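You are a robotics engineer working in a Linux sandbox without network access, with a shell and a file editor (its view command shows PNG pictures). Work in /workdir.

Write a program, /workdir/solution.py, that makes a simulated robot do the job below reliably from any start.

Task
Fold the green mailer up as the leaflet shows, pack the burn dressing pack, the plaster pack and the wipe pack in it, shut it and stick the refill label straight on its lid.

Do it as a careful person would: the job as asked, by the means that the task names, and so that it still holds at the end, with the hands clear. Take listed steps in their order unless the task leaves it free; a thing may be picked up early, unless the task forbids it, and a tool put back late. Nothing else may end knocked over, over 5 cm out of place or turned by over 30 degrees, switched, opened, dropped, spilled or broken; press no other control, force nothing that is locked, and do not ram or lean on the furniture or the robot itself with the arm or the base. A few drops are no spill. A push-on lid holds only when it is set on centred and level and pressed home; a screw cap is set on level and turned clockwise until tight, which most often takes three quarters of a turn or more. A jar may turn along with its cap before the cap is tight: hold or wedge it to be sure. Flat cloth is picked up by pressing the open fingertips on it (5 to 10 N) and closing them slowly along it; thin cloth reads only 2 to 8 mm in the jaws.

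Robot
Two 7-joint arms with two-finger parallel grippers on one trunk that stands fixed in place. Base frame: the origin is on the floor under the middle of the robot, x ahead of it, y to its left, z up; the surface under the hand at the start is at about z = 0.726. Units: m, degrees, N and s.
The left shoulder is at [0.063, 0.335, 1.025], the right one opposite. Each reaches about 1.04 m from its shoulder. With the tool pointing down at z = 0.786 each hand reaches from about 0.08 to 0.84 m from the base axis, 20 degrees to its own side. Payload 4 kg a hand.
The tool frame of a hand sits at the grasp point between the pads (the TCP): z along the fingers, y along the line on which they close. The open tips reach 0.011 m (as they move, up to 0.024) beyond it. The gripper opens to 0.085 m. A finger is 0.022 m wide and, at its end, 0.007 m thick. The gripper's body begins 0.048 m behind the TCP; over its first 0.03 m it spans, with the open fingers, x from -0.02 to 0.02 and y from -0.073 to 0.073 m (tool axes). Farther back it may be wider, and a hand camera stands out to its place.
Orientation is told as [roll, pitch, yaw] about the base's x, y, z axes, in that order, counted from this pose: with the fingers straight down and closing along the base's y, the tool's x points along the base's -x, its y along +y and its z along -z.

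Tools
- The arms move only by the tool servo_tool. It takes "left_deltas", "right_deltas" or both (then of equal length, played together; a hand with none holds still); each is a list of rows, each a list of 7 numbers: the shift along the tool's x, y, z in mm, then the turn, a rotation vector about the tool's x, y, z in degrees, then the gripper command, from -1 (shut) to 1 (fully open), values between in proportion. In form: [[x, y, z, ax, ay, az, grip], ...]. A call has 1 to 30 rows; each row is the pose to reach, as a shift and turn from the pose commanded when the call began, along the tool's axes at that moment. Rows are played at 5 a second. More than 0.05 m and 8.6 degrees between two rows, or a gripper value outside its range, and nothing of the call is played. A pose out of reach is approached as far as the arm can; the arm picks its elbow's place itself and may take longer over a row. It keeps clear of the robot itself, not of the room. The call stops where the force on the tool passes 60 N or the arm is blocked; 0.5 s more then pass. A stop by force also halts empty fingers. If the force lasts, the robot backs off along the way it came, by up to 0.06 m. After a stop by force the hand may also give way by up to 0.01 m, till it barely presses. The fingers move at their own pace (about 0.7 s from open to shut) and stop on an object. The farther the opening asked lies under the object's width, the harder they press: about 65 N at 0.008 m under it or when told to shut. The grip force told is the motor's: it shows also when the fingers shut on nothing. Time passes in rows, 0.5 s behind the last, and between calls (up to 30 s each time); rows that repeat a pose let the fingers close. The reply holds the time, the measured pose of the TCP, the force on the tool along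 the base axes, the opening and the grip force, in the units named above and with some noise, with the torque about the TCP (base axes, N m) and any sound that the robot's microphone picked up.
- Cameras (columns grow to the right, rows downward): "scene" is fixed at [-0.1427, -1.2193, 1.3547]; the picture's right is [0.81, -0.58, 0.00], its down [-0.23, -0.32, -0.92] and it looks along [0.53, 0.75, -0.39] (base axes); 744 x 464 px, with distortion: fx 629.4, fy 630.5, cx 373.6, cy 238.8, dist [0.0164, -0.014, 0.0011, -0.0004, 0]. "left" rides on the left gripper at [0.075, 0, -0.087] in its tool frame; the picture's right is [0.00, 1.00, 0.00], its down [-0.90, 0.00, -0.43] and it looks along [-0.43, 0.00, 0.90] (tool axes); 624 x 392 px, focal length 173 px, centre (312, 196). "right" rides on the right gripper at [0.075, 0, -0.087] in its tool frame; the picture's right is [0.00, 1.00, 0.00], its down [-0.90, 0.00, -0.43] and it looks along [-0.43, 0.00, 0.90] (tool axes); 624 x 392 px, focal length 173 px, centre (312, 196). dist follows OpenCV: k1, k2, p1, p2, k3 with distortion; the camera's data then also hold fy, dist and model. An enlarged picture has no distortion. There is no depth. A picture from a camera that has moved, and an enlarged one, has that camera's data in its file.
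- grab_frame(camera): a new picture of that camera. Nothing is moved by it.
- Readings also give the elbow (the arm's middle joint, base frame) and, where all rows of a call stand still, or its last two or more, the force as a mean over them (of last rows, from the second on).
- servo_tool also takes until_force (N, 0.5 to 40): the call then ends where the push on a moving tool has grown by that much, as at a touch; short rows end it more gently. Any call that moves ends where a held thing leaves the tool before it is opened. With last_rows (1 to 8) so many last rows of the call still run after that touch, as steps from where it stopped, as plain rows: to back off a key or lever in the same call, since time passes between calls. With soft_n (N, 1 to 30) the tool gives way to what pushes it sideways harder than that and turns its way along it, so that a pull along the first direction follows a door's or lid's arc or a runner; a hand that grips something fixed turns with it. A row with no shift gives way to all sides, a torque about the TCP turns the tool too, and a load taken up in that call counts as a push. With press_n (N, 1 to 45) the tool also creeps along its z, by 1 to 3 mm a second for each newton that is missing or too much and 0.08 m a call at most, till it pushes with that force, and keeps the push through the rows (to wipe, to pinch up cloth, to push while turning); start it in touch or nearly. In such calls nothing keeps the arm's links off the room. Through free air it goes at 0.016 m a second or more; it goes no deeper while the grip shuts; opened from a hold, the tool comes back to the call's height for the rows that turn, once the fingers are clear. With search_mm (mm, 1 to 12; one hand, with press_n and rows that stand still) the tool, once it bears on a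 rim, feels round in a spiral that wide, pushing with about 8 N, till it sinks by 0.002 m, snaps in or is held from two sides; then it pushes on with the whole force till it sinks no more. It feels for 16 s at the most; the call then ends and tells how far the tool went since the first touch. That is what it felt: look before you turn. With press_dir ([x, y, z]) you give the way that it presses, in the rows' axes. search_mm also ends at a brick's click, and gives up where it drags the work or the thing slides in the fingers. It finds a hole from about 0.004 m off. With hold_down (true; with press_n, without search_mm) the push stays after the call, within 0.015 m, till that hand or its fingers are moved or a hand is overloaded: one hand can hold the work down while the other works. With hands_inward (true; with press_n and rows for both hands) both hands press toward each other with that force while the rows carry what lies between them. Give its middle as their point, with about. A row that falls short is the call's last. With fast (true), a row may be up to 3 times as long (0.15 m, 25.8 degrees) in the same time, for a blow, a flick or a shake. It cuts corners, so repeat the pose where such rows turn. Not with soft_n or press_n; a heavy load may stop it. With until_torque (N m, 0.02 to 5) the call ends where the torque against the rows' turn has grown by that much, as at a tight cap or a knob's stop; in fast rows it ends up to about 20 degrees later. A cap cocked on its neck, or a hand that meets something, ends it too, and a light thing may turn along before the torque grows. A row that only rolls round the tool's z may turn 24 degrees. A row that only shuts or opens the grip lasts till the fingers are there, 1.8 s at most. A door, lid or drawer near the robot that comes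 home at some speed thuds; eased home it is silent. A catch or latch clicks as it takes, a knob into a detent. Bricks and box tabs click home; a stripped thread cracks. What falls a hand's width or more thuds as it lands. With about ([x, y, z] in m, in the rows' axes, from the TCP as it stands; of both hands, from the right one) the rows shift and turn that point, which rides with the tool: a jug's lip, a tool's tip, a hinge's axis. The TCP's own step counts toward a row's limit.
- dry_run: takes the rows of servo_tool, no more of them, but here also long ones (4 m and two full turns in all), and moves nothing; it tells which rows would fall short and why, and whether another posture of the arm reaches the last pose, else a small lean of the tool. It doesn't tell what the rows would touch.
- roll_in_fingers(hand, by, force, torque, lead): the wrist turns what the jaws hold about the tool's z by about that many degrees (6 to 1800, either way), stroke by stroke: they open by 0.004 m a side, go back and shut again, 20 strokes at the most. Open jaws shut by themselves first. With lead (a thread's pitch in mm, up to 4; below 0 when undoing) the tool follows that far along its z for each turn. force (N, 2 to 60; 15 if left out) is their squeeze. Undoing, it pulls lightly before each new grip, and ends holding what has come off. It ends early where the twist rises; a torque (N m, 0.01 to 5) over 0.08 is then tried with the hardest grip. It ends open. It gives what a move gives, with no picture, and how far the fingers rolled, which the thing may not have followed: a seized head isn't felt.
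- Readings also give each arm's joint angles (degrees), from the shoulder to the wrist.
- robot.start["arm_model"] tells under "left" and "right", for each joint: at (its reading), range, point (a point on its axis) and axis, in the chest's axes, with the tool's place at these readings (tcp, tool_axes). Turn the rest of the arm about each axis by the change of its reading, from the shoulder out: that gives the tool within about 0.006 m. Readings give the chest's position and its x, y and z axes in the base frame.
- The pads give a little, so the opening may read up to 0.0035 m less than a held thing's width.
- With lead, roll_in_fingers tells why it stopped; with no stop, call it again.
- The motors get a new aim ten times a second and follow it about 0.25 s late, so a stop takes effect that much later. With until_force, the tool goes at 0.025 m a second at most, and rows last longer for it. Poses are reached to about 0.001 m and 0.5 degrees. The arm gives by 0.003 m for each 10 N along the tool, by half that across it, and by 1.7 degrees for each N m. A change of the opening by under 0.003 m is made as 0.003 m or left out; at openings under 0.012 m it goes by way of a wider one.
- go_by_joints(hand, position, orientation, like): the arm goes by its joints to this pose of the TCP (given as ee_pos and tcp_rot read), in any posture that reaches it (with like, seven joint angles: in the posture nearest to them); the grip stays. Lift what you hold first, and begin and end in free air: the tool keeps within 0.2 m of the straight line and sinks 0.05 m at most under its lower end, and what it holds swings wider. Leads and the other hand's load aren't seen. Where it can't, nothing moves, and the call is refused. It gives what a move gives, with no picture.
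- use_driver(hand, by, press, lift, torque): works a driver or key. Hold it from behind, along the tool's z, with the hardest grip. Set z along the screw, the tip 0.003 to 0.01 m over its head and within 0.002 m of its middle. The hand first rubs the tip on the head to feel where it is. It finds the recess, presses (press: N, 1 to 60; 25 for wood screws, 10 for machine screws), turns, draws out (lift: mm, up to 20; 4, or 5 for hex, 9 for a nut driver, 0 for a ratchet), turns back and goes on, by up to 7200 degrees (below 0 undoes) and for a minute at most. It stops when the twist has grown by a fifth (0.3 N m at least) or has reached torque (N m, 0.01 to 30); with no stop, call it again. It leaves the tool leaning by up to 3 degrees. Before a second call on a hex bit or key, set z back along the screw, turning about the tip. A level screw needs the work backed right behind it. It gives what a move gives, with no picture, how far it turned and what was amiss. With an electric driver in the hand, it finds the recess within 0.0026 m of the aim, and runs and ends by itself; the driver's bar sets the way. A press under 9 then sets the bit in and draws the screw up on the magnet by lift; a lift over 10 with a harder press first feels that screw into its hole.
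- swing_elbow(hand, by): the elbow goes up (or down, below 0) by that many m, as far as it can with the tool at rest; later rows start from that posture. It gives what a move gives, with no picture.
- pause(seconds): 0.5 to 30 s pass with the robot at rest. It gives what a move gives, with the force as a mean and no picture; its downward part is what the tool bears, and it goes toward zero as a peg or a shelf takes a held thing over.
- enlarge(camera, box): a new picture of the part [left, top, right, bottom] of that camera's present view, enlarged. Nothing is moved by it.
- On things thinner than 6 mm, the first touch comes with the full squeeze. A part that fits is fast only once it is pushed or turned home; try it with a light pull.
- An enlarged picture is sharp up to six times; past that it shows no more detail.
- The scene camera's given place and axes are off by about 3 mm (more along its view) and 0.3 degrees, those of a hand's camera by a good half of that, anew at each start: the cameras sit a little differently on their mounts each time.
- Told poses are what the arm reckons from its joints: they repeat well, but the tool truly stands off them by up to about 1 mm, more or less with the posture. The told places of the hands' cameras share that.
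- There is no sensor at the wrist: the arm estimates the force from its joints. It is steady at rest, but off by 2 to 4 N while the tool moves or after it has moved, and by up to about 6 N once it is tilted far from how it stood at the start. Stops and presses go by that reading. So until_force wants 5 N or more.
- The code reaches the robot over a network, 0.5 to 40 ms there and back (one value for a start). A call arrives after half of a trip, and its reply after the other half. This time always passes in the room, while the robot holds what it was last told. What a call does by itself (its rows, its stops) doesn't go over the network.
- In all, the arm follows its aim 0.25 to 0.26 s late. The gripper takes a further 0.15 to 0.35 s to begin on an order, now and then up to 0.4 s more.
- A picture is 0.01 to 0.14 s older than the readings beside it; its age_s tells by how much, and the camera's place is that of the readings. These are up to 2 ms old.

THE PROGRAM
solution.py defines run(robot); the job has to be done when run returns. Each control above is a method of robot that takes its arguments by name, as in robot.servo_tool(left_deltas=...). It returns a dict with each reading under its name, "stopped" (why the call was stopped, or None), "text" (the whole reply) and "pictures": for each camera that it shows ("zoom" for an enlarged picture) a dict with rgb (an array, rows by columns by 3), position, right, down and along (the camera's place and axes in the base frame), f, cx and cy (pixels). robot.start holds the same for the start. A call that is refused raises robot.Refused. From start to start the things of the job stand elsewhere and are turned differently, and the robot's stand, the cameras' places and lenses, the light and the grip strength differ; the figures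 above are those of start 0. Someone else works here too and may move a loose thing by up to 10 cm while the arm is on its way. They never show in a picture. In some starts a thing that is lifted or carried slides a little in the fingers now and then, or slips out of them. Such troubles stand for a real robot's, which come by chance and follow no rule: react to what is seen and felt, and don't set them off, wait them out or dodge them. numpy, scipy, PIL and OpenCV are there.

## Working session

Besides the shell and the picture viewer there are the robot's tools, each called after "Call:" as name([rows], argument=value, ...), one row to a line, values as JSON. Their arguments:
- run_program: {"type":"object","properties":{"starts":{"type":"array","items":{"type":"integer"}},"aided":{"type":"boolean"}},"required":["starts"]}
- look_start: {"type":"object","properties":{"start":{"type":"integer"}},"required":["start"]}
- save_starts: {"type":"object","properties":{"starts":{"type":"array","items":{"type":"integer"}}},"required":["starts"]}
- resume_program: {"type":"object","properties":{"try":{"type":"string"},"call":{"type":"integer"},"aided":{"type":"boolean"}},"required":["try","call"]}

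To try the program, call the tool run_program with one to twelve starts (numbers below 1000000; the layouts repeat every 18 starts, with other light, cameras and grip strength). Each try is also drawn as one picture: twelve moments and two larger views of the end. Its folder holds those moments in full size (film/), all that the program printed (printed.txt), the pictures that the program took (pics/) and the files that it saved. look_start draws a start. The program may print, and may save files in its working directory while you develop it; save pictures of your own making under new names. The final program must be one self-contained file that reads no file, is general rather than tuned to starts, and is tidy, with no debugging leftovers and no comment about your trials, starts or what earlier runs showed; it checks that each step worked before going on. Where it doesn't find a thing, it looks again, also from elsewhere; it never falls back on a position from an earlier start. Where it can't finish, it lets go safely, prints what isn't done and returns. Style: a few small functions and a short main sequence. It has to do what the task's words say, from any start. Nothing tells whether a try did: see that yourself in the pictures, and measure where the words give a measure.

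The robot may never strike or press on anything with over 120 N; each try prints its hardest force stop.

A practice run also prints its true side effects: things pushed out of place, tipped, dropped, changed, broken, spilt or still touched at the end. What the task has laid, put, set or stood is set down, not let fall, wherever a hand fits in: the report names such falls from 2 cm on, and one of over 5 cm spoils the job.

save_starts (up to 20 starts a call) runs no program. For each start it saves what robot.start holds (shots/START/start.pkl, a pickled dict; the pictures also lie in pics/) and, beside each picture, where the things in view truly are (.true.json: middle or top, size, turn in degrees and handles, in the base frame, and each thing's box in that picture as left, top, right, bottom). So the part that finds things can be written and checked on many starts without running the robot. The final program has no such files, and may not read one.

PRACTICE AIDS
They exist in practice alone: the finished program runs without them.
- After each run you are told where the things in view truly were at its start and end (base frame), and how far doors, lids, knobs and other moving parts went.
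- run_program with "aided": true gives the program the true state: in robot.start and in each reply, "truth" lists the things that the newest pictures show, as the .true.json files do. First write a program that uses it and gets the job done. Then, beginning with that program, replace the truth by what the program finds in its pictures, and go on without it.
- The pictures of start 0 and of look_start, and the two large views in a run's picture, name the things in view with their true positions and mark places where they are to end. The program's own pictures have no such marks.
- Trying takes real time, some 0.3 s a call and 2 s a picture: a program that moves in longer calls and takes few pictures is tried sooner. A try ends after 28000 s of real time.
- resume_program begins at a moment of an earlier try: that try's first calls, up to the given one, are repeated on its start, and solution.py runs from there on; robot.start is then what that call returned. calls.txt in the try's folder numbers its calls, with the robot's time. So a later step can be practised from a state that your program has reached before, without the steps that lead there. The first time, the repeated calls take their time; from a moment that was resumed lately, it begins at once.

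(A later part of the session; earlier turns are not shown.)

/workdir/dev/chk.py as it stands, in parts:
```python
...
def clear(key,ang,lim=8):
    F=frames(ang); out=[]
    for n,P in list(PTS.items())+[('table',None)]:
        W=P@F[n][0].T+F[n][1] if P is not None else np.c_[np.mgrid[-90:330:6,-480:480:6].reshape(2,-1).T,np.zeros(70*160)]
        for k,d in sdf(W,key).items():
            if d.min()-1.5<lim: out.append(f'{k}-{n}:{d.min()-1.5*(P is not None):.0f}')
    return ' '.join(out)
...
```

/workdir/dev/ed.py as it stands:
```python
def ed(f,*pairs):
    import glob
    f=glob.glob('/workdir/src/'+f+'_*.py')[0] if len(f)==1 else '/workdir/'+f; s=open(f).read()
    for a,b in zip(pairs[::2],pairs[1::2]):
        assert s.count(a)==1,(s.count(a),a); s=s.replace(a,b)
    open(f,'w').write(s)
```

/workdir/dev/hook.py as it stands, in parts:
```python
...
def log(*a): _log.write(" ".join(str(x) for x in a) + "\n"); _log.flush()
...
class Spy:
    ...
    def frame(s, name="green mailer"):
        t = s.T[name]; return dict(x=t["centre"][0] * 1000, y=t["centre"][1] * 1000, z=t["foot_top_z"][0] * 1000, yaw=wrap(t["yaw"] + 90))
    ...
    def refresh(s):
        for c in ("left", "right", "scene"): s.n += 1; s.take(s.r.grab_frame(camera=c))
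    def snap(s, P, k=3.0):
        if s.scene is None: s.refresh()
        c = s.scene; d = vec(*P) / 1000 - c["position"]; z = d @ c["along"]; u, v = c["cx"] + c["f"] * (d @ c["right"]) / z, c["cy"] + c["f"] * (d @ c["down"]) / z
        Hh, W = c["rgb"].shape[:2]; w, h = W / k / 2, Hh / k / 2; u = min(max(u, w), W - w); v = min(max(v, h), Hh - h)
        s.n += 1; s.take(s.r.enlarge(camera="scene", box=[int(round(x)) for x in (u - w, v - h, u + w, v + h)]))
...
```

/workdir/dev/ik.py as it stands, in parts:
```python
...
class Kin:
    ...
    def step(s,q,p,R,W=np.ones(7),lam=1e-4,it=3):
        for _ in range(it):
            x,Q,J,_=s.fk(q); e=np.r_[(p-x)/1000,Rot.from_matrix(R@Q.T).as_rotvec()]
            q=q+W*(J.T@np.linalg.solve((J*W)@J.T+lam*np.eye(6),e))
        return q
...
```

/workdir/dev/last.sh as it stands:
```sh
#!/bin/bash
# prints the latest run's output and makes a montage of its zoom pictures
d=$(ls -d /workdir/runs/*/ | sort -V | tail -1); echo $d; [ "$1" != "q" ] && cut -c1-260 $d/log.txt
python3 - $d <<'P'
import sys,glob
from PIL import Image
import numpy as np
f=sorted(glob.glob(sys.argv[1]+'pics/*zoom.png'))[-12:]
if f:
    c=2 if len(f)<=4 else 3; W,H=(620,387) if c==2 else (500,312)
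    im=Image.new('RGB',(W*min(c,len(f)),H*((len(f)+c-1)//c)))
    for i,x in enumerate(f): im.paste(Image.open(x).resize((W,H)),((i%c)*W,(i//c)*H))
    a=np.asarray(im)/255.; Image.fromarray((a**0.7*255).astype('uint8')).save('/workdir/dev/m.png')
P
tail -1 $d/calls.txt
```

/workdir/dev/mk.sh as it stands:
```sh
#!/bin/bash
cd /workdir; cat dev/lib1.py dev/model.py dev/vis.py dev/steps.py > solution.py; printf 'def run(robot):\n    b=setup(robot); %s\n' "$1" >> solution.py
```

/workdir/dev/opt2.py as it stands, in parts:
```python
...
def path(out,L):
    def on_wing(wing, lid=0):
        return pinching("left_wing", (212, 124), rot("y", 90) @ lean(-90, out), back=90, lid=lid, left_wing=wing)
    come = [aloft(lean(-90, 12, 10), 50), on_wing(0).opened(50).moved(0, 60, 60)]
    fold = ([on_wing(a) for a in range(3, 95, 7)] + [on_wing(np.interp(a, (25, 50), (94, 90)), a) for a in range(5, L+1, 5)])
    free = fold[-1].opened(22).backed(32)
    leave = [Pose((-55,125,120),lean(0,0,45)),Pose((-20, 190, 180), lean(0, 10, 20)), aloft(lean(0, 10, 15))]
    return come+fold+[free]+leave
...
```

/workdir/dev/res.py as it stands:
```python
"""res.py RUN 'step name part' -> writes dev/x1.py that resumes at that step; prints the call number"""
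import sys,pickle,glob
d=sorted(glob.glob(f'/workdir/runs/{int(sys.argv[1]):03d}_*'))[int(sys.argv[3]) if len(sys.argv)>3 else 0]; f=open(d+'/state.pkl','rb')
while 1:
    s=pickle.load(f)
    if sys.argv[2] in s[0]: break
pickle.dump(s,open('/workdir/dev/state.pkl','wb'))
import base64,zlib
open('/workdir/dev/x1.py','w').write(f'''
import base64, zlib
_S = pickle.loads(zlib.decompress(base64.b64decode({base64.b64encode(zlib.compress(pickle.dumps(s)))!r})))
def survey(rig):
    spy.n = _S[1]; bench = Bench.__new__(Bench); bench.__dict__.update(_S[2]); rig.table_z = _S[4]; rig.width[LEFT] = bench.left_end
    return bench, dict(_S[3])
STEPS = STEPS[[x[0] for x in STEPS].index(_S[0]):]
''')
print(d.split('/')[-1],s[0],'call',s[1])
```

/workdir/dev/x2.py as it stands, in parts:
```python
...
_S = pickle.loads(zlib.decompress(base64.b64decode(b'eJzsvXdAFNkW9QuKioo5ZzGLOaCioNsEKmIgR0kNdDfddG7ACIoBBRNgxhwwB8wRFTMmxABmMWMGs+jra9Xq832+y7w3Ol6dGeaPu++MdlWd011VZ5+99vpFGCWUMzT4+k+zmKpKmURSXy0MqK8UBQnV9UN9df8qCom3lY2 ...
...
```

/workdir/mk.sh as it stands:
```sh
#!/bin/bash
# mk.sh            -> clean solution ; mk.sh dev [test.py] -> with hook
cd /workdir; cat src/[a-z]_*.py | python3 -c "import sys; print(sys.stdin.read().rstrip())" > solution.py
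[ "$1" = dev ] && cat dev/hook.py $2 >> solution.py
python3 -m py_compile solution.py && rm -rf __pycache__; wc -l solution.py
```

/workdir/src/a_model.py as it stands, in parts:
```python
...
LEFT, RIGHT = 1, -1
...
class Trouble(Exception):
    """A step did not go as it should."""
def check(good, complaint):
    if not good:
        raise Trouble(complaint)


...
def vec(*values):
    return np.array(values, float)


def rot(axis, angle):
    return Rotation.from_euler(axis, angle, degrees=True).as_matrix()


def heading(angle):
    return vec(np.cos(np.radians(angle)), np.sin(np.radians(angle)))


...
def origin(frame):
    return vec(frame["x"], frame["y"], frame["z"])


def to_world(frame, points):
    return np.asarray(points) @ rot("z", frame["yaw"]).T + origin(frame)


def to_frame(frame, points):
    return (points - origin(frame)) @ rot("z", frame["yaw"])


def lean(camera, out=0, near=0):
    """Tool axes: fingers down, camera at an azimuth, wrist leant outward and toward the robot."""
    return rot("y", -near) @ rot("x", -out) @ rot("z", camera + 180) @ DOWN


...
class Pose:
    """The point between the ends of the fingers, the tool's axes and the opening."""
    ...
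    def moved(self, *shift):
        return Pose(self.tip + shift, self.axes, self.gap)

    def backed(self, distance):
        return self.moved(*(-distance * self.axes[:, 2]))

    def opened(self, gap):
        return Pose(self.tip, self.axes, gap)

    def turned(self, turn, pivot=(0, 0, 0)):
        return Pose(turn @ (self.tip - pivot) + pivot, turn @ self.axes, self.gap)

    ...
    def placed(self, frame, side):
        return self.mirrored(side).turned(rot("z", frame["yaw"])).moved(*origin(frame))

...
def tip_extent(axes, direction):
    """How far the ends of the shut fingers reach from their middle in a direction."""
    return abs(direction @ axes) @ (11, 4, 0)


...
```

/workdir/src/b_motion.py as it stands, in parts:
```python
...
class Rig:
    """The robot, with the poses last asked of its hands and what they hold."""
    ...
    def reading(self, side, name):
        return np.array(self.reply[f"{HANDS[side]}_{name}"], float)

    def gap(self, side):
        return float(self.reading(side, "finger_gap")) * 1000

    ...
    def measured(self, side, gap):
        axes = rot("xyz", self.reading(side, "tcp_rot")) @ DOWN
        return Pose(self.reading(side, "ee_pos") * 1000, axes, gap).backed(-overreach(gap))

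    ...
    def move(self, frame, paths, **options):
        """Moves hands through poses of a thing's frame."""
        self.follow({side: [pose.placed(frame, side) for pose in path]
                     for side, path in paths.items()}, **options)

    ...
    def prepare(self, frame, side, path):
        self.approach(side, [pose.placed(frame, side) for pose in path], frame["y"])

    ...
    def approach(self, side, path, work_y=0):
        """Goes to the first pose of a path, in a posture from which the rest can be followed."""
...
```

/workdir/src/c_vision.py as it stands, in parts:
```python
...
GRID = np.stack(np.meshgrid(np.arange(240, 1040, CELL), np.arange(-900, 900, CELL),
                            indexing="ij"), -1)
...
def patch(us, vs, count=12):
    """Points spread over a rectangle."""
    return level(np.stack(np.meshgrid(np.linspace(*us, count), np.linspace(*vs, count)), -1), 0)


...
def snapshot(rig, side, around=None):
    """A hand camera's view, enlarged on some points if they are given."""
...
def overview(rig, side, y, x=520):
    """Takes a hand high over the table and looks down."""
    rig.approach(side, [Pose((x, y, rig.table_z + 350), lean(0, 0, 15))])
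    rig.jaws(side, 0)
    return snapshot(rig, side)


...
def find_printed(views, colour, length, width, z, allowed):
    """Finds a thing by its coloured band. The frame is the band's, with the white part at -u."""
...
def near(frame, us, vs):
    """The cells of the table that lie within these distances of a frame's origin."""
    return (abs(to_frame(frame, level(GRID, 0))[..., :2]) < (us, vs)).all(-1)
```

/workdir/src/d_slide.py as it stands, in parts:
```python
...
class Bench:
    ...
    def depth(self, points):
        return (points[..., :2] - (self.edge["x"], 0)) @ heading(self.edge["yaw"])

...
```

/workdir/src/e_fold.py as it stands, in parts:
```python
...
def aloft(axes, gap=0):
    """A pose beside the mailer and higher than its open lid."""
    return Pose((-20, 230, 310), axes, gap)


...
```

```bash
cd /workdir
cat > src/h_label.py <<'E'

# ---------------------------------------------------------------- the label

FEEDER_HEIGHT, LID_HEIGHT = 75, 70.5


def see_label(view, z, allowed):
    """The label's frame, with u toward its green heading, or None."""
    band = find_printed([view], "green", 102, 24, z, allowed)
    if band:
        x, y, _ = to_world(band, (-34, 0, 0))
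        return {**band, "x": x, "y": y}


def find_label(rig, bench, box):
    z = box["z"] + FEEDER_HEIGHT
    allowed = ~near(box, 90, 130) & (abs(bench.depth(GRID) - 200) < 220)
    for y, x in ((330, 520), (250, 600), (420, 480)):
        if label := see_label(overview(rig, LEFT, y, x), z, allowed):
            return label
    raise Trouble("the label is not to be seen")


def over_label(u, v, h):
    """The pose of the left fingertip at a height over the label."""
    axes = lean(0, 0, 10)
    return Pose((u, v, h + tip_extent(axes, vec(0, 0, 1))), axes)


def loosen_label(rig, label):
    """Bends the label's free edge down over the feeder's lip, which peels it off its backing."""
    def measure():
        rig.move(label, {LEFT: [over_label(-45, 0, 100)]})
        found = see_label(snapshot(rig, LEFT), label["z"], near(label, 130, 130))
        check(found, "the label is no longer there")
        label.update(found)

    rig.prepare(label, LEFT, [over_label(-45, 0, h) for h in (200, 0)])
    measure()
    rig.move(label, {LEFT: [over_label(-42, 0, 10)]})
    rig.move(label, {LEFT: [over_label(-42, 0, h) for h in (-12, -12, -12, 10)]}, step=2)
    measure()
    rig.move(label, {LEFT: [over_label(-45, 0, 230)]})


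def label_lid(rig, bench, box):
    """The right hand lays the label on the lid by a corner; the left hand presses it on."""
    def by_corner(tilt, u=0, h=0):
        pose = Pose((-26 - 11 * heading(slant)[1], 32, 0), rot("z", -slant) @ lean(-90, 0, 90))
        return pose.turned(rot("y", tilt), (-15, 0, 0)).moved(u, 0, h)

    label = find_label(rig, bench, box)
    loosen_label(rig, label)
    slant = np.clip(58 - label["yaw"], 35, 75)
    spot = dict(zip("xyz", to_world(box, (0, -20, LID_HEIGHT))), yaw=box["yaw"])
    come = [by_corner(4, -50, 220), by_corner(4, -40, 40).opened(22), by_corner(4, -30).opened(22)]
    lift = [by_corner(4, 0, 15), by_corner(15, -20, 70)]
    lay = [by_corner(*row) for row in ((15, 15, 70), (15, 15, 40), (22, 8, 30), (30, 3, 20),
                                       (37, 1, 10), (42, 0, 2))]
    rig.approach(RIGHT, [pose.placed(label, RIGHT) for pose in come + [by_corner(4)] + lift]
                 + [pose.placed(spot, RIGHT) for pose in lay])
    rig.move(label, {RIGHT: come})
    rig.move(label, {RIGHT: [by_corner(4).opened(22)]}, until_force=7)
    rig.move(label, {RIGHT: [by_corner(4)] * 5})
    check(rig.gap(RIGHT) > 0.25, "the jaws missed the label")
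    rig.holding[RIGHT] = 0.25
    rig.move(label, {RIGHT: lift[:1]}, until_force=7)
    rig.move(label, {RIGHT: lift[1:]}, step=15)
    rig.move(spot, {RIGHT: lay[:1]}, step=25)
    SNAP(rig, spot)
    axes = lean(0, 20, 0)
    pin = [aloft(axes), Pose((20, 20, 110), axes), Pose((28, 15, 12), axes), Pose((28, 15, 3), axes)]
    rig.prepare(spot, LEFT, pin)
    rig.move(spot, {LEFT: pin[:2]})
    snapshot(rig, LEFT, to_world(spot, patch((-70, 70), (-90, 90)) + (0, 0, 50)))
    for pose in lay[1:]:
        rig.move(spot, {RIGHT: [pose]}, step=4, turn=3)
        SNAP(rig, spot)
    rig.move(spot, {LEFT: pin[2:]})
    rig.move(spot, {LEFT: [pin[-1].moved(0, 0, -12)]}, step=3)
    SNAP(rig, spot)
    rig.holding.clear()
    free = lay[-1].opened(12).moved(*(rot("y", 42) @ (0, 0, 6)))
    rig.move(spot, {RIGHT: [free] * 4})
    SNAP(rig, spot)
    for d in (8, 16, 24, 45):
        rig.move(spot, {RIGHT: [free.backed(d)]}, step=3)
        SNAP(rig, spot)
    rig.move(spot, {RIGHT: [free.backed(45).moved(0, 0, 150)], LEFT: pin[1:2]})
    snapshot(rig, LEFT, to_world(spot, patch((-70, 70), (-90, 90))))

E
python3 - <<'E'
import sys,re; sys.path.insert(0,'dev')
from ed import ed
ed('z','''("shut the lid", shut_lid)]''','''("shut the lid", shut_lid),
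         ("stick the label on", label_lid)]''')
E
cat >> dev/hook.py <<'E'
def SNAP(rig, f, k=5): spy.snap(origin(f) + (0, 0, 15), k)
E
python3 dev/res.py 50 'shut the lid' 0; tail -1 runs/050_start3/calls.txt
cat >> dev/x1.py <<'E'
STEPS = STEPS[1:]
_S[3].update(lid=91, tuck=88); _S = (_S[0], 344, *_S[2:])
def attempt(rig, bench, box, name, step, *a): return step(rig, bench, box, *a)
E
cp dev/x1.py dev/x2.py; ./mk.sh dev dev/x2.py
```

```text
050_start3 shut the lid call 329
344 776.8 s enlarge
1321 solution.py
```

Call:
resume_program(try="050_start3", call=344, aided=true)

```text
start 3: the program ran to its end; ended at 808 s after 16 calls; force stops 0; side effects: refill label is still touched; picture: runs/053_start3/film.png
truly, at the start (base frame, m): green mailer middle [0.562, -0.014, 0.733], turned -120.0 degrees; burn dressing pack middle [0.502, -0.464, 0.743], turned -5.0 degrees; green mailer inside top [0.565, -0.016, 0.734], turned -120.0 degrees; plaster pack middle [0.494, -0.547, 0.743], turned -7.0 degrees; wipe pack middle [0.509, -0.379, 0.743], turned -3.0 degrees; refill label middle [0.587, 0.291, 0.806], turned -61.0 degrees; refill tray middle [0.502, -0.464, 0.738], turned -5.0 degrees; green mailer front wall middle [0.479, 0.033, 0.733], turned to 0.0 degrees (shut 90.0, open 0.0); green mailer right inner wall middle [0.458, -0.195, 0.733], turned to 0.0 degrees (shut 90.0, open 0.0); green mailer left front ear middle [0.541, 0.139, 0.733], turned to -0.0 degrees (shut 90.0, open 0.0); green mailer right wall top middle [0.477, -0.162, 0.733], turned to 0.0 degrees (shut 90.0, open 0.0); green mailer right back ear middle [0.583, -0.168, 0.733], turned to 0.0 degrees (shut 90.0, open 0.0); green mailer right front ear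 middle [0.419, -0.073, 0.733], turned to -0.0 degrees (shut 90.0, open 0.0); green mailer right lid wing middle [0.671, -0.207, 0.733], turned to 0.0 degrees (shut 90.0, open 0.0); green mailer right outer wall middle [0.495, -0.13, 0.733], turned to 0.0 degrees (shut 90.0, open 0.0); green mailer left outer wall middle [0.628, 0.101, 0.733], turned to 0.0 degrees (shut 90.0, open 0.0)
truly, at the end (base frame, m): refill label middle [0.587, 0.291, 0.808], turned -61.0 degrees; label feeder middle [0.619, 0.309, 0.769], turned -61.0 degrees; green mailer left front ear middle [0.604, 0.051, 0.766], turned to 89.7 degrees (shut 90.0, open 0.0); green mailer left wall top middle [0.638, 0.051, 0.803], turned to 81.3 degrees (shut 90.0, open 0.0); green mailer left outer wall middle [0.638, 0.054, 0.768], turned to 89.7 degrees (shut 90.0, open 0.0); green mailer left inner wall middle [0.638, 0.048, 0.769], turned to 98.8 degrees (shut 90.0, open 0.0); green mailer left lid wing middle [0.639, 0.044, 0.774], turned to 88.3 degrees (shut 90.0, open 0.0); green mailer front wall middle [0.576, -0.044, 0.767], turned to 89.4 degrees (shut 90.0, open 0.0); green mailer tuck flap middle [0.579, -0.044, 0.766], turned to 88.4 degrees (shut 90.0, open 0.0); green mailer lid middle [0.638, -0.044, 0.8], turned to 91.2 degrees (shut 90.0, open 0.0); green mailer back wall middle [0.699, -0.044, 0.768], turned to 91.0 degrees (shut 90.0, open 0.0); green mailer right lid wing middle [0.638, -0.131, 0.774], turned to 89.2 degrees (shut 90.0, open 0.0); green mailer right inner wall middle [0.637, -0.135, 0.769], turned to 98.7 degrees (shut 90.0, open 0.0); green mailer right wall top middle [0.637, -0.139, 0.803], turned to 80.6 degrees (shut 90.0, open 0.0); green mailer right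 outer wall middle [0.637, -0.143, 0.768], turned to 89.7 degrees (shut 90.0, open 0.0)
truly, parts that move: green mailer front wall turns from 90 (shut) to 0 (open) degrees: 0 at the start, 0 to 140.4 on the way, 89.4 at the end; green mailer right inner wall turns from 90 (shut) to 0 (open) degrees: 0 at the start, 0 to 109.8 on the way, 98.7 at the end; green mailer left front ear turns from 90 (shut) to 0 (open) degrees: -0 at the start, -11.3 to 172 on the way, 89.7 at the end; green mailer right wall top turns from 90 (shut) to 0 (open) degrees: 0 at the start, 0 to 96.6 on the way, 80.6 at the end; green mailer right back ear turns from 90 (shut) to 0 (open) degrees: 0 at the start, -34.5 to 113.5 on the way, 89.6 at the end; green mailer right front ear turns from 90 (shut) to 0 (open) degrees: -0 at the start, -11.3 to 171.9 on the way, 89.6 at the end; green mailer right lid wing turns from 90 (shut) to 0 (open) degrees: 0 at the start, -0.3 to 89.5 on the way, 89.2 at the end; green mailer right outer wall turns from 90 (shut) to 0 (open) degrees: 0 at the start, -1 to 90.4 on the way, 89.7 at the end
Stopped, as a move stopped: stopped in row 1 (right hand): the force on the tool changed by as much as was ask stick the label on
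```

```bash
cd /workdir && dev/last.sh | cut -c1-200
```

```text
/workdir/runs/053_start3/
== stick the label on after call 344
345 overview/approach:353 t779 L[-118,374,351]F[-1,1,2]g0.0/52 q[-41,14,-52,87,14,70,-12] box[638,-44,0,0] F=89 lbe=90 lfe=90 liw=99 llw=88 low=90 lwt=81 lid=91 rbe=90 rfe=90 riw=99 rlw=89 row=90 rwt=
346 overview/jaws:328 t780 L[-118,374,351]F[-1,1,2]g0.0/52 box[638,-44,0,0] 
348 prepare/approach:353 t783 L[-88,311,277]F[-2,1,-1]g0.0/52 q[-14,25,-39,84,25,72,-58] box[638,-44,0,0] 
349 loosen_label/measure:1133 t784 L[-88,311,177]F[-2,0,-1]g0.0/52 box[638,-44,0,0] 
351 label_lid/loosen_label:1140 t786 L[-90,317,87]F[-2,0,-2]g0.0/51 box[638,-44,0,0] 
352 label_lid/loosen_label:1141 t791 L[-90,318,87]F[0,0,-1]g0.0/52 box[638,-44,0,0] 
353 loosen_label/measure:1133 t792 L[-93,316,178]F[-2,3,-1]g0.0/51 box[638,-44,0,0] 
355 label_lid/loosen_label:1143 t794 L[-91,314,308]F[-2,0,-2]g0.0/51 box[638,-44,0,0] 
356 label_lid/approach:353 t800 R[-109,268,296]F[3,-1,-2]g0.0/45 q[6,56,-50,112,21,-49,116] box[638,-44,0,0] 
357 f/label_lid:1162 t803 R[-91,278,76]F[3,1,0]g22.3/0 box[638,-44,0,0] 
358 f/label_lid:1163 t804 R[-65,293,77]F[4,0,-1]g22.3/0 box[638,-44,0,0] 
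359 f/label_lid:1164 t807 R[-65,292,78]F[1,1,-1]g0.5/56 box[638,-44,0,0]  label[587,291,807,-61,0]
360 f/label_lid:1167 t808 R[-65,293,78]F[2,1,-2]g0.5/56 box[638,-44,0,0]  label[587,291,808,-61,0] >> stopped in row 1 (right hand): the force on the tool changed by as much as was asked; the commande
!! Stopped, as a move stopped: stopped in row 1 (right hand): the force on the tool changed by as much as was asked; the commanded pose now lies on the row's line, as far along as the tool got. Not do
360 807.9 s servo_tool
```

View /workdir/dev/m.png

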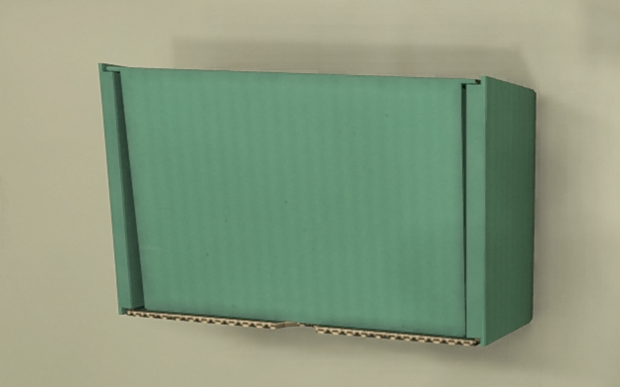

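```bash
cd /workdir && for d in runs/04[6-9]* runs/05*; do echo $d $(stat -c '%w' $d | cut -c12-19) $(stat -c '%y' $d/film.png | cut -c12-19) $(tail -1 $d/calls.txt); done; cut -c1-150 runs/043*/log.txt | tail -42; cut -c1-150 runs/040*/log.txt | tail -16
```

```text
runs/046_start12 05:25:57 00:00:00 73 156.3 s servo_tool
runs/047_start12 05:31:46 00:00:00 400 820.6 s enlarge
runs/048_start6 06:05:11 00:00:00 222 564.4 s servo_tool
runs/049_start6 06:30:49 00:00:00 149 341.6 s enlarge
runs/050_start3 06:45:10 00:00:00 344 776.8 s enlarge
runs/050_start6 06:45:10 00:00:00 224 579.8 s servo_tool
runs/051_start6 07:14:30 00:00:00 145 345.6 s servo_tool
runs/052_start6 07:25:28 00:00:00 139 334.2 s servo_tool
runs/053_start3 07:31:11 00:00:00 360 807.9 s servo_tool
4 test/prepare:320 t7 L[-44,343,400]F[-2,0,-1]g85.1/0 q[-10,16,3,74,-4,76,14] box[617,78,2,0] 
5 test/prepare:320 t14 R[-39,367,184]F[1,0,1]g85.1/0 q[51,74,-23,66,-12,-50,115] box[617,78,2,0] 
6 run/test:686 t18 R[-9,297,76]F[2,0,2]g23.7/0 box[617,78,2,0] 
7 test/go:688 t21 R[-9,297,76]F[3,0,3]g0.5/63 box[617,78,2,0]  label[638,397,801,-102,0]
     [-35,30,1] [-35,-30,1] [0,0,0] [0.11 0.67 0.52] [0.799, 0.802]
11 test/go:688 t24 R[-47,305,76]F[9,-2,2]g0.5/63 box[617,78,2,0]  label[600,402,801,-104,0] feeder[636,393,762,-104,0]
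     [-80,30,1] [-73,-32,1] [0,0,-1] [0.14 0.78 0.13] [0.799, 0.802]
15 test/go:688 t29 R[-9,300,76]F[-6,2,3]g0.5/63 box[617,78,2,0]  label[638,400,801,-102,0] feeder[674,393,762,-102,0]
     [-27,30,1] [-35,-27,1] [0,0,1] [0.21 0.45 0.24] [0.799, 0.802]
19 test/go:688 t31 R[-10,299,77]F[6,5,-4]g0.5/63 box[617,78,2,0]  label[637,399,801,-102,0] feeder[673,391,762,-102,0]
     [-35,30,7] [-36,-29,2] [-1,1,1] [0.4  0.55 0.9 ] [0.799, 0.803]
23 test/go:688 t33 R[-10,299,74]F[0,4,2]g0.5/63 box[617,78,2,0]  label[637,399,800,-102,0]
     [-35,30,0] [-36,-29,-1] [0,0,0] [0.21 0.69 0.67] [0.798, 0.801]
28 test/go:688 t35 R[-10,299,77]F[2,5,0]g0.5/63 box[617,78,2,0]  label[637,398,801,-102,0]
     [-35,30,7] [-36,-29,2] [-1,0,0] [-0.15  0.81  0.67] [0.799, 0.803]
32 test/go:688 t38 R[-10,299,74]F[0,2,3]g0.5/63 box[617,78,2,0]  label[637,398,800,-102,2] feeder[673,390,762,-102,0]
     [-35,30,-1] [-36,-29,-1] [0,0,0] [-0.05  0.47  0.67] [0.798, 0.802]
37 test/go:688 t40 R[-9,298,82]F[1,0,2]g0.5/63 box[617,78,2,0]  label[638,397,804,-102,5]
     [-35,30,7] [-35,-30,7] [0,0,0] [0.27 0.42 0.31] [0.8, 0.808]
41 test/go:688 t44 R[-8,298,73]F[4,4,4]g0.5/63 box[617,78,2,0]  label[639,397,799,-102,3]
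     [-35,30,-2] [-34,-30,-2] [0,0,0] [0.03 0.74 0.13] [0.796, 0.802]
46 test/go:688 t46 R[-9,297,82]F[3,1,2]g0.5/63 box[617,78,2,0]  label[638,396,804,-102,5]
     [-35,30,7] [-35,-30,7] [0,0,0] [0.14 0.55 0.27] [0.8, 0.808]
50 test/go:688 t50 R[-9,299,78]F[0,0,10]g0.5/63 box[617,78,2,0]  label[638,398,804,-102,6]
     [-34,30,-3] [-36,-28,3] [0,2,0] [-0.38  1.6   0.26] [0.799, 0.808]
55 test/go:688 t52 R[-9,297,82]F[1,2,2]g0.5/63 box[617,78,2,0]  label[638,396,804,-102,6]
     [-35,30,7] [-35,-30,7] [0,0,0] [0.23 0.51 0.08] [0.8, 0.808]
59 test/go:688 t55 R[-9,297,83]F[1,2,4]g0.5/62 box[617,78,2,0]  label[638,396,807,-102,10] feeder[672,390,762,-102,0]
     [-34,30,9] [-35,-30,8] [0,0,0] [-0.06  0.72 -0.03] [0.8, 0.814]
63 test/go:688 t58 R[-10,299,82]F[0,4,2]g0.5/63 box[617,78,2,0]  label[638,397,804,-102,8]
     [-35,30,7] [-36,-29,7] [0,0,0] [0.14 0.49 0.17] [0.8, 0.808]
     [-25,0,12] [-23,-1,4] [0.802, 0.807]
21 test/go:687 t31 R[-203,232,76]F[0,-5,-6]g0.5/58 box[608,-90,-28,0]  label[562,205,802,-102,0] feeder[598,197,763,-102,0]
     [-25,0,1] [-26,0,1] [0.8, 0.804]
25 run/test:692 t33 L[-105,260,77]F[-8,1,24]g0.0/52 box[608,-90,-28,0] 
26 test/go:687 t36 R[-200,231,80]F[9,2,-15]g0.5/57 box[608,-90,-28,0]  label[564,204,806,-102,2] feeder[599,196,765,-102,2]
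     [-25,0,20] [-23,-2,5] [0.802, 0.809]
30 test/go:687 t38 R[-200,230,81]F[10,4,-16]g0.5/57 box[608,-90,-28,0]  label[564,202,806,-101,3] feeder[598,195,766,-101,3]
     [-25,0,30] [-23,-3,6] [0.803, 0.81]
35 test/go:687 t42 R[-203,230,77]F[-3,-6,-4]g0.5/57 box[608,-90,-28,0]  label[560,204,802,-102,0] feeder[596,196,763,-102,0]
     [-25,0,1] [-27,-2,2] [0.8, 0.804]
39 test/go:687 t44 R[-204,230,76]F[13,-1,-7]g0.5/57 box[608,-90,-28,0] 
     [-35,0,1] [-27,-2,1] [0.8, 0.804]
43 test/go:687 t46 R[-205,229,76]F[23,-1,-10]g0.5/57 box[608,-90,-28,0]  label[558,203,802,-101,0] feeder[595,196,763,-101,0]
     [-45,0,1] [-29,-3,1] [0.8, 0.804]
47 test/go:687 t49 R[-219,225,76]F[16,-5,-5]g0.5/57 box[608,-90,-28,0]  label[545,205,802,-101,0] feeder[581,198,763,-101,0]
     [-55,0,1] [-43,-3,1] [0.8, 0.804]
```

```bash
cd /workdir
cp dev/x2.py dev/x_label.py; python3 - <<'E'
import sys,re; sys.path.insert(0,'dev')
from ed import ed
ed('h','''    rig.move(label, {LEFT: [over_label(-42, 0, h) for h in (-12, -12, -12, 10)]}, step=2)
''','''    for h in (-3, -6, -9, -12, 10):
        rig.move(label, {LEFT: [over_label(-42, 0, h)] * 3}, step=2)
        if h in (-12, 10): SNAP(rig, label, 8)
''','''    rig.move(label, {RIGHT: lift[:1]}, until_force=7)
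''','''    for h in (3, 6, 9, 12):
        rig.move(label, {RIGHT: [by_corner(4, 0, h)] * 3})
        check(rig.reading(RIGHT, "force")[2] > -9, "stuck")
''')
E
./mk.sh dev dev/x2.py
```

```text
1325 solution.py
```

Call:
resume_program(try="050_start3", call=344, aided=true)

```text
start 3: the program ran to its end; ended at 813 s after 26 calls; force stops 0; side effects: refill label is still touched; picture: runs/054_start3/film.png
truly, at the start (base frame, m): green mailer middle [0.562, -0.014, 0.733], turned -120.0 degrees; burn dressing pack middle [0.502, -0.464, 0.743], turned -5.0 degrees; green mailer inside top [0.565, -0.016, 0.734], turned -120.0 degrees; plaster pack middle [0.494, -0.547, 0.743], turned -7.0 degrees; wipe pack middle [0.509, -0.379, 0.743], turned -3.0 degrees; refill label middle [0.587, 0.291, 0.806], turned -61.0 degrees; refill tray middle [0.502, -0.464, 0.738], turned -5.0 degrees; green mailer front wall middle [0.479, 0.033, 0.733], turned to 0.0 degrees (shut 90.0, open 0.0); green mailer right inner wall middle [0.458, -0.195, 0.733], turned to 0.0 degrees (shut 90.0, open 0.0); green mailer left front ear middle [0.541, 0.139, 0.733], turned to -0.0 degrees (shut 90.0, open 0.0); green mailer right wall top middle [0.477, -0.162, 0.733], turned to 0.0 degrees (shut 90.0, open 0.0); green mailer right back ear middle [0.583, -0.168, 0.733], turned to 0.0 degrees (shut 90.0, open 0.0); green mailer right front ear middle [0.419, -0.073, 0.733], turned to -0.0 degrees (shut 90.0, open 0.0); green mailer right lid wing middle [0.671, -0.207, 0.733], turned to 0.0 degrees (shut 90.0, open 0.0); green mailer right outer wall middle [0.495, -0.13, 0.733], turned to 0.0 degrees (shut 90.0, open 0.0); green mailer left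 outer wall middle [0.628, 0.101, 0.733], turned to 0.0 degrees (shut 90.0, open 0.0)
truly, at the end (base frame, m): refill label middle [0.587, 0.291, 0.808], turned -61.0 degrees; label feeder middle [0.619, 0.309, 0.769], turned -61.0 degrees; green mailer left wall top middle [0.638, 0.051, 0.803], turned to 81.3 degrees (shut 90.0, open 0.0); green mailer left outer wall middle [0.638, 0.054, 0.768], turned to 89.7 degrees (shut 90.0, open 0.0); green mailer left inner wall middle [0.638, 0.048, 0.769], turned to 98.8 degrees (shut 90.0, open 0.0); green mailer left lid wing middle [0.639, 0.044, 0.774], turned to 88.3 degrees (shut 90.0, open 0.0); green mailer front wall middle [0.576, -0.044, 0.767], turned to 89.4 degrees (shut 90.0, open 0.0); green mailer tuck flap middle [0.579, -0.044, 0.766], turned to 88.4 degrees (shut 90.0, open 0.0); green mailer lid middle [0.638, -0.044, 0.8], turned to 91.2 degrees (shut 90.0, open 0.0); green mailer back wall middle [0.699, -0.044, 0.768], turned to 91.0 degrees (shut 90.0, open 0.0); green mailer right inner wall middle [0.637, -0.135, 0.769], turned to 98.7 degrees (shut 90.0, open 0.0); green mailer right wall top middle [0.637, -0.139, 0.803], turned to 80.6 degrees (shut 90.0, open 0.0); green mailer right outer wall middle [0.637, -0.143, 0.768], turned to 89.7 degrees (shut 90.0, open 0.0)
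truly, parts that move: green mailer front wall turns from 90 (shut) to 0 (open) degrees: 0 at the start, 0 to 89.4 on the way, 89.4 at the end; green mailer right inner wall turns from 90 (shut) to 0 (open) degrees: 0 at the start, 0 to 98.7 on the way, 98.7 at the end; green mailer left front ear turns from 90 (shut) to 0 (open) degrees: -0 at the start, -0 to 89.7 on the way, 89.7 at the end; green mailer right wall top turns from 90 (shut) to 0 (open) degrees: 0 at the start, 0 to 80.6 on the way, 80.6 at the end; green mailer right back ear turns from 90 (shut) to 0 (open) degrees: 0 at the start, 0 to 0 on the way, 0 at the end; green mailer right front ear turns from 90 (shut) to 0 (open) degrees: -0 at the start, -0 to -0 on the way, -0 at the end; green mailer right lid wing turns from 90 (shut) to 0 (open) degrees: 0 at the start, 0 to 89.2 on the way, 89.2 at the end; green mailer right outer wall turns from 90 (shut) to 0 (open) degrees: 0 at the start, 0 to 89.7 on the way, 89.7 at the end
Stopped, as stuck. Not done: stick the label on
```

```bash
cd /workdir && dev/last.sh | cut -c1-200 | tail -n +7 | sed 's/box.638,-44,0,0.//'
```

```text
351 label_lid/loosen_label:1140 t785 L[551,271,818]F[-3,1,-1]g0.0/51 
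352 label_lid/loosen_label:1142 t788 L[551,271,806]F[-1,-1,0]g0.0/54 
353 label_lid/loosen_label:1142 t789 L[552,271,806]F[-3,0,7]g0.0/55 
354 label_lid/loosen_label:1142 t790 L[552,270,806]F[-4,0,10]g0.0/54 
355 label_lid/loosen_label:1142 t792 L[552,270,805]F[-4,0,15]g0.0/54 
360 label_lid/loosen_label:1142 t795 L[552,272,818]F[-2,0,-1]g0.0/51 
362 loosen_label/measure:1133 t796 L[549,269,909]F[-2,0,-1]g0.0/51 
364 label_lid/loosen_label:1145 t798 L[546,272,1039]F[-1,0,-2]g0.0/51 
365 label_lid/approach:353 t805 R[527,227,1028]F[4,0,-1]g0.0/45 q[8,56,-50,113,17,-52,118] 
366 f/label_lid:1164 t807 R[545,236,808]F[3,-2,0]g22.3/0 
367 f/label_lid:1165 t809 R[572,249,808]F[4,0,0]g22.3/0 
368 f/label_lid:1166 t811 R[572,249,808]F[2,0,2]g0.5/56  label[587,291,807,-61,0]
369 f/label_lid:1170 t812 R[572,249,809]F[4,-1,-4]g0.5/56  label[587,291,808,-61,0]
370 f/label_lid:1170 t813 R[572,249,809]F[4,1,-11]g0.5/56 
!! Stopped, as stuck. Not done: stick the label on
370 813.0 s servo_tool
```

View /workdir/dev/m.png

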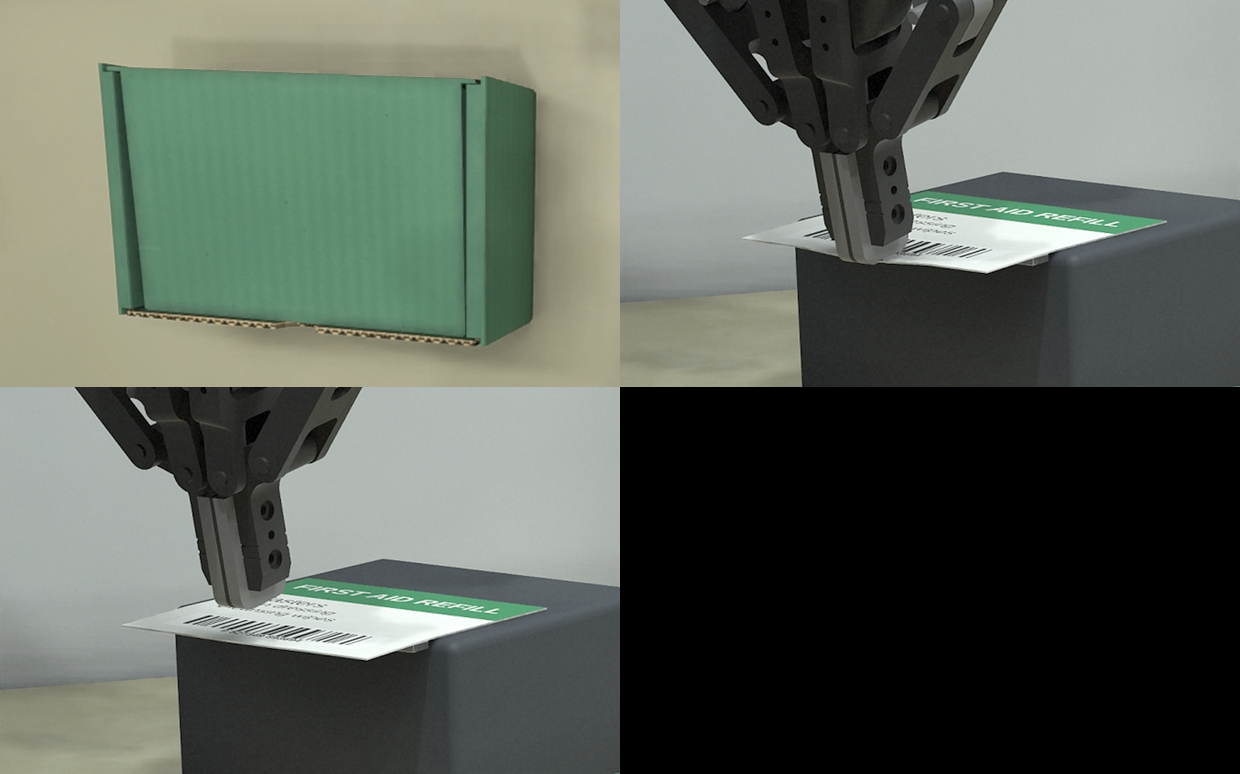

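```bash
cd /workdir && ls runs/043*; for r in 043 042 041; do echo "--- $r"; sed -n '/^def test/,$p' runs/${r}*/solution.py 2>/dev/null; done; cut -c1-150 runs/042*/log.txt | tail -32; cut -c1-150 runs/041*/log.txt | tail -24
```

```text
calls.txt
film
film.png
log.txt
pics
printed.txt
solution.py
--- 043
def test(robot):
    rig = Rig(robot); spy.refresh(); box = spy.frame(); lab = spy.frame("refill label"); lab["z"] = box["z"] + 75
    def K(u, z, g, tilt=5, az=60): return Pose((u, -30, z), rot("y", tilt) @ rot("z", -az) @ lean(-90, 0, 90), g)
    P=lambda a,g=0:K(-22-13*heading(a)[0],0.5+13*heading(a)[1],g,a).moved(0,60,0)
    come = [K(-80, 110, 24), P(3, 24).moved(-40, 0, 0), P(3, 24)]
    S = RIGHT
    rig.prepare(dict(x=0, y=0, z=box["z"], yaw=0), LEFT, [Pose((560, 420, 400), lean(0, 0, 15))])
    rig.prepare(lab, S, come + [K(-34, 50, 0), P(-20)])
    rig.move(lab, {S: come}, step=10)
    def go(*ks, step=4, snap=False, **kw):
        try: rig.move(lab, {S: list(ks) + [ks[-1]] * 4}, step=step, **kw)
        except Trouble: pass
        if snap: spy.snap(to_world(lab, ks[-1].tip + (30, 0, 0)), 5)
        spy.refresh(); m=rig.measured(S, 0); log("    ", _i(ks[-1].tip), _i(to_frame(lab, m.tip)), _i(Rotation.from_matrix(m.axes@rig.aim[S].axes.T).as_rotvec(degrees=True)), rig.reading(S,"ft_torque"), spy.T["refill label"]["foot_top_z"])
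    p = P(3); go(p)
    go(p.moved(-45, 0, 0)); go(p.moved(8, 0, 0)); go(p.moved(0, 0, 6))
    for a in (-4, -8, -12, -16):
        go(p, P(a), turn=2, snap=True); go(p, p.moved(0, 0, 6))
    go(p, P(-16), P(-16).moved(0, 0, 12)); go(p, p.moved(0, 0, 6))
--- 042
def test(robot):
    rig = Rig(robot); spy.refresh(); box = spy.frame(); lab = spy.frame("refill label"); lab["z"] = box["z"] + 75
    def K(u, z, g, tilt=5, az=0): return Pose((u, 0, z), rot("y", tilt) @ rot("z", -az) @ lean(-90, 0, 90), g)
    P=lambda L,a,g=0:K(-15.3-L*heading(a)[0],0.5+L*heading(a)[1],g,a)
    come = [K(-60, 110, 24), K(-60, 3, 24), P(11, 5, 24)]
    S = LEFT
    rig.prepare(lab, S, come + [K(-34, 50, 0), K(-22, 20, 0, 60)])
    rig.move(lab, {S: come}, step=10)
    def go(*ks, step=4, snap=False, **kw):
        try: rig.move(lab, {S: list(ks) + [ks[-1]] * 6}, step=step, **kw)
        except Trouble: pass
        if snap: spy.snap(to_world(lab, ks[-1].tip + (30, 0, 0)), 5)
        spy.refresh(); log("    ", _i(ks[-1].tip), _i(to_frame(lab, rig.measured(S, 0).tip)), spy.T["refill label"]["foot_top_z"])
    p = P(11, 5); go(p)
    go(p.moved(0, 0, 3)); rig.wait(20); go(p.moved(0, 0, 8)); rig.wait(20); go(p.moved(0, 0, 16), snap=True); go(p.moved(8, 0, 40), snap=True); go(p)
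    go(p.moved(0, 10, 0)); go(p.turned(rot("z", 10), p.tip)); go(p); go(p.moved(0, 0, -8)); go(p); go(p.moved(0, 0, 40), step=45, snap=True); go(p)
--- 041
def test(robot):
    rig = Rig(robot); spy.refresh(); box = spy.frame(); lab = spy.frame("refill label"); lab["z"] = box["z"] + 75
    def K(u, z, g, tilt=5, az=30): return Pose((u, 0, z), rot("y", tilt) @ rot("z", -az) @ lean(-90, 0, 90), g)
    P=lambda L,a,g=0:K(-15.3-L*heading(a)[0],0.5+L*heading(a)[1],g,a)
    rig.prepare(dict(x=0, y=0, z=box["z"], yaw=0), LEFT, [Pose((560, 420, 400), lean(0, 0, 15))])
    come = [K(-80, 110, 24), K(-75, 0, 24), P(17, 5, 24)]
    rig.prepare(lab, RIGHT, come + [K(-34, 50, 0), K(-22, 20, 0, 110)])
    rig.move(lab, {RIGHT: come}, step=10)
    def go(*ks, step=4, snap=False):
        try: rig.move(lab, {RIGHT: list(ks) + [ks[-1]] * 6}, step=step)
        except Trouble: pass
        if snap: spy.snap(to_world(lab, ks[-1].tip + (30, 0, 0)), 6)
        spy.refresh(); log("    ", _i(ks[-1].tip), _i(to_frame(lab, rig.measured(RIGHT, 0).tip)), spy.T["refill label"]["foot_top_z"])
    go(P(17, 5))
    for a in (35, 65, 90, 115):
        go(*[P(17, b) for b in range(a - 25, a + 1, 5)]); go(P(23, a)); go(P(32, a), snap=True); go(P(17, a))
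4 test/prepare:320 t10 L[-26,332,185]F[-1,-1,-1]g85.1/0 q[-42,61,-8,140,48,-94,110] box[617,78,2,0] 
5 run/test:685 t13 L[7,324,77]F[-3,-1,0]g23.9/0 box[617,78,2,0] 
6 test/go:687 t16 L[7,325,76]F[-3,-1,-1]g0.5/63 box[617,78,2,0]  label[638,397,801,-102,0]
     [-26,0,1] [-26,0,1] [0.799, 0.804]
10 test/go:687 t18 L[7,324,77]F[-2,-2,-10]g0.5/62 box[617,78,2,0]  label[638,397,802,-102,0] feeder[674,389,763,-102,0]
     [-26,0,4] [-26,0,2] [0.8, 0.804]
14 run/test:692 t38 box[617,78,2,0]  label[637,397,802,-102,0] feeder[673,389,763,-102,0]
15 test/go:687 t40 L[8,324,80]F[2,0,-16]g0.5/63 box[617,78,2,0]  label[639,397,805,-102,2] feeder[674,389,764,-102,2]
     [-26,0,9] [-24,0,5] [0.802, 0.808]
19 run/test:692 t61 box[617,78,2,0]  feeder[673,390,765,-102,2]
20 test/go:687 t63 L[8,324,88]F[2,0,-15]g0.5/63 box[617,78,2,0]  label[639,397,811,-102,6] feeder[670,390,769,-102,6]
     [-26,0,17] [-25,0,13] [0.805, 0.816]
25 test/go:687 t66 L[13,322,101]F[2,3,-18]g0.7/63 box[617,78,2,0]  label[643,395,820,-102,14] feeder[670,389,775,-102,14]
     [-18,0,41] [-20,-1,26] [0.81, 0.831]
30 test/go:687 t70 L[6,324,77]F[-6,1,-7]g0.5/63 box[617,78,2,0]  label[637,397,803,-103,1] feeder[673,389,763,-103,1]
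     [-26,0,1] [-27,0,2] [0.801, 0.805]
34 test/go:687 t73 L[9,330,76]F[-4,-3,-10]g0.5/63 box[617,78,2,0]  label[640,403,801,-104,0] feeder[676,394,762,-104,0]
     [-26,10,1] [-25,6,1] [0.799, 0.804]
38 test/go:687 t75 L[8,324,76]F[1,0,-6]g0.5/63 box[617,78,2,0]  label[640,402,801,-94,0] feeder[677,399,762,-94,0]
     [-26,0,1] [-25,0,1] [0.799, 0.803]
42 test/go:687 t77 L[7,326,76]F[-1,2,-4]g0.5/63 box[617,78,2,0]  label[639,399,801,-102,0] feeder[675,391,762,-102,0]
     [-26,0,1] [-26,2,1] [0.799, 0.804]
46 test/go:687 t80 L[7,326,76]F[-6,2,7]g0.5/63 box[617,78,2,0] 
     [-26,0,-7] [-26,2,1] [0.799, 0.803]
50 test/go:687 t82 L[7,326,76]F[0,3,-4]g0.5/63 box[617,78,2,0] 
     [-26,0,1] [-26,2,1] [0.799, 0.804]
54 test/go:687 t84 L[7,324,116]F[0,0,-1]g0.5/63 box[617,78,2,0]  label[636,398,832,-103,26] feeder[653,392,762,-103,0]
     [-26,0,41] [-26,-1,41] [0.812, 0.853]
59 test/go:687 t88 L[7,324,87]F[-7,0,18]g0.5/63 box[617,78,2,0]  label[638,397,808,-103,10]
     [-26,0,1] [-26,0,12] [0.8, 0.816]
     [-22,0,16] [-29,2,15] [0.8, 0.829]
32 test/go:687 t37 R[-208,232,94]F[-5,-1,-6]g0.5/57 box[608,-90,-28,0]  label[557,206,814,-102,0]
     [-25,0,21] [-31,1,19] [0.799, 0.829]
36 test/go:687 t40 R[-209,231,102]F[-5,0,-8]g0.8/57 box[608,-90,-28,0]  label[558,206,816,-102,0] feeder[594,198,763,-102,0]
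     [-29,0,30] [-32,1,27] [0.8, 0.83]
41 test/go:687 t43 R[-210,235,96]F[-10,1,1]g0.5/57 box[608,-90,-28,0]  label[557,206,814,-102,0] feeder[593,199,763,-102,0]
     [-22,0,16] [-31,4,21] [0.799, 0.83]
45 test/go:687 t46 R[-200,236,97]F[-9,3,1]g0.5/57 box[608,-90,-28,0]  label[557,205,816,-101,0] feeder[594,198,763,-101,0]
     [-15,0,18] [-22,3,22] [0.799, 0.832]
49 test/go:687 t48 R[-199,235,100]F[-9,2,-1]g0.5/57 box[608,-90,-28,0]  label[558,205,816,-101,0]
     [-15,0,24] [-21,2,25] [0.799, 0.832]
53 test/go:687 t50 R[-195,235,107]F[-4,3,-6]g0.8/57 box[608,-90,-28,0] 
     [-15,0,32] [-17,1,32] [0.8, 0.832]
58 test/go:687 t53 R[-183,239,105]F[5,0,10]g0.0/54 box[608,-90,-28,0]  label[558,205,813,-101,0]
     [-15,0,18] [-5,1,30] [0.8, 0.827]
62 test/go:687 t56 R[-175,241,102]F[-1,1,2]g0.0/53 box[608,-90,-28,0]  label[558,205,812,-101,0] >> stopped in row 8 (right hand): the held thing left
63 test/go:687 t58 R[-187,236,90]F[-1,0,0]g0.0/52 box[608,-90,-28,0]  label[558,205,800,-101,0]
     [-8,0,16] [-10,0,15] [0.8, 0.801]
67 test/go:687 t60 R[-185,237,95]F[-1,-1,0]g0.0/52 box[608,-90,-28,0] 
     [-6,0,21] [-7,0,20] [0.8, 0.801]
71 test/go:687 t63 R[-182,238,103]F[0,0,0]g0.0/52 box[608,-90,-28,0] 
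     [-2,0,30] [-4,0,28] [0.8, 0.801]
76 test/go:687 t65 R[-187,236,90]F[-1,0,1]g0.0/52 box[608,-90,-28,0] 
     [-8,0,16] [-10,-1,15] [0.8, 0.801]
```

```bash
cd /workdir
cat > dev/x3.py <<'E'

def test(robot):
    rig = Rig(robot); spy.refresh(); box = spy.frame(); label = spy.frame("refill label"); label["z"] = box["z"] + 74.5
    rig.table_z = box["z"]
    def info(side):
        spy.refresh(); m = rig.measured(side, 0); log("    ", to_frame(label, m.tip).round(1), Rotation.from_matrix(m.axes@rig.aim[side].axes.T).as_rotvec(degrees=True).round(1), rig.reading(side,"ft_torque"), spy.T["refill label"]["foot_top_z"])
    rig.prepare(label, LEFT, [over_label(-45, 0, h) for h in (200, 0)])
    rig.move(label, {LEFT: [over_label(-42, 0, 10)]})
    for h in (-6, -12, -16, -20, -24, -28, 10):
        rig.move(label, {LEFT: [over_label(-42, 0, h)] * 3}, step=2); info(LEFT)
    rig.move(label, {LEFT: [over_label(-45, 0, 230)]})
    def by_corner(tilt, u=0, h=0):
        pose = Pose((-26 - 11 * heading(slant)[1], 32, 0), rot("z", -slant) @ lean(-90, 0, 90))
        return pose.turned(rot("y", tilt), (-15 if tilt > 0 else -22, 0, 0)).moved(u, 0, h)
    slant = np.clip(58 - label["yaw"], 35, 75)
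    come = [by_corner(4, -50, 220), by_corner(4, -40, 40).opened(22), by_corner(4, -30).opened(22)]
    rig.prepare(label, RIGHT, come + [by_corner(-10), by_corner(15, 0, 70)])
    rig.move(label, {RIGHT: come})
    rig.move(label, {RIGHT: [by_corner(4).opened(22)]}, until_force=7)
    rig.move(label, {RIGHT: [by_corner(4)] * 5})
    for a in (0, -2, -4, -6, -8, -10, -12):
        rig.move(label, {RIGHT: [by_corner(a)] * 3}, turn=2); info(RIGHT)
        rig.move(label, {RIGHT: [by_corner(4), by_corner(4, 0, 7), by_corner(4, 0, 7)]}, turn=3, step=3); info(RIGHT)
        if to_frame(label, rig.measured(RIGHT, 0).tip)[2] > 6: break
    for h, u in ((12, 1), (18, 3), (24, 6), (30, 9), (36, 12), (42, 15), (50, 18), (60, 18)):
        rig.move(label, {RIGHT: [by_corner(4, u, h)] * 3}, step=3); info(RIGHT)
        if h in (24, 36, 50): SNAP(rig, label, 6)
E
./mk.sh dev dev/x3.py
```

```text
1342 solution.py
```

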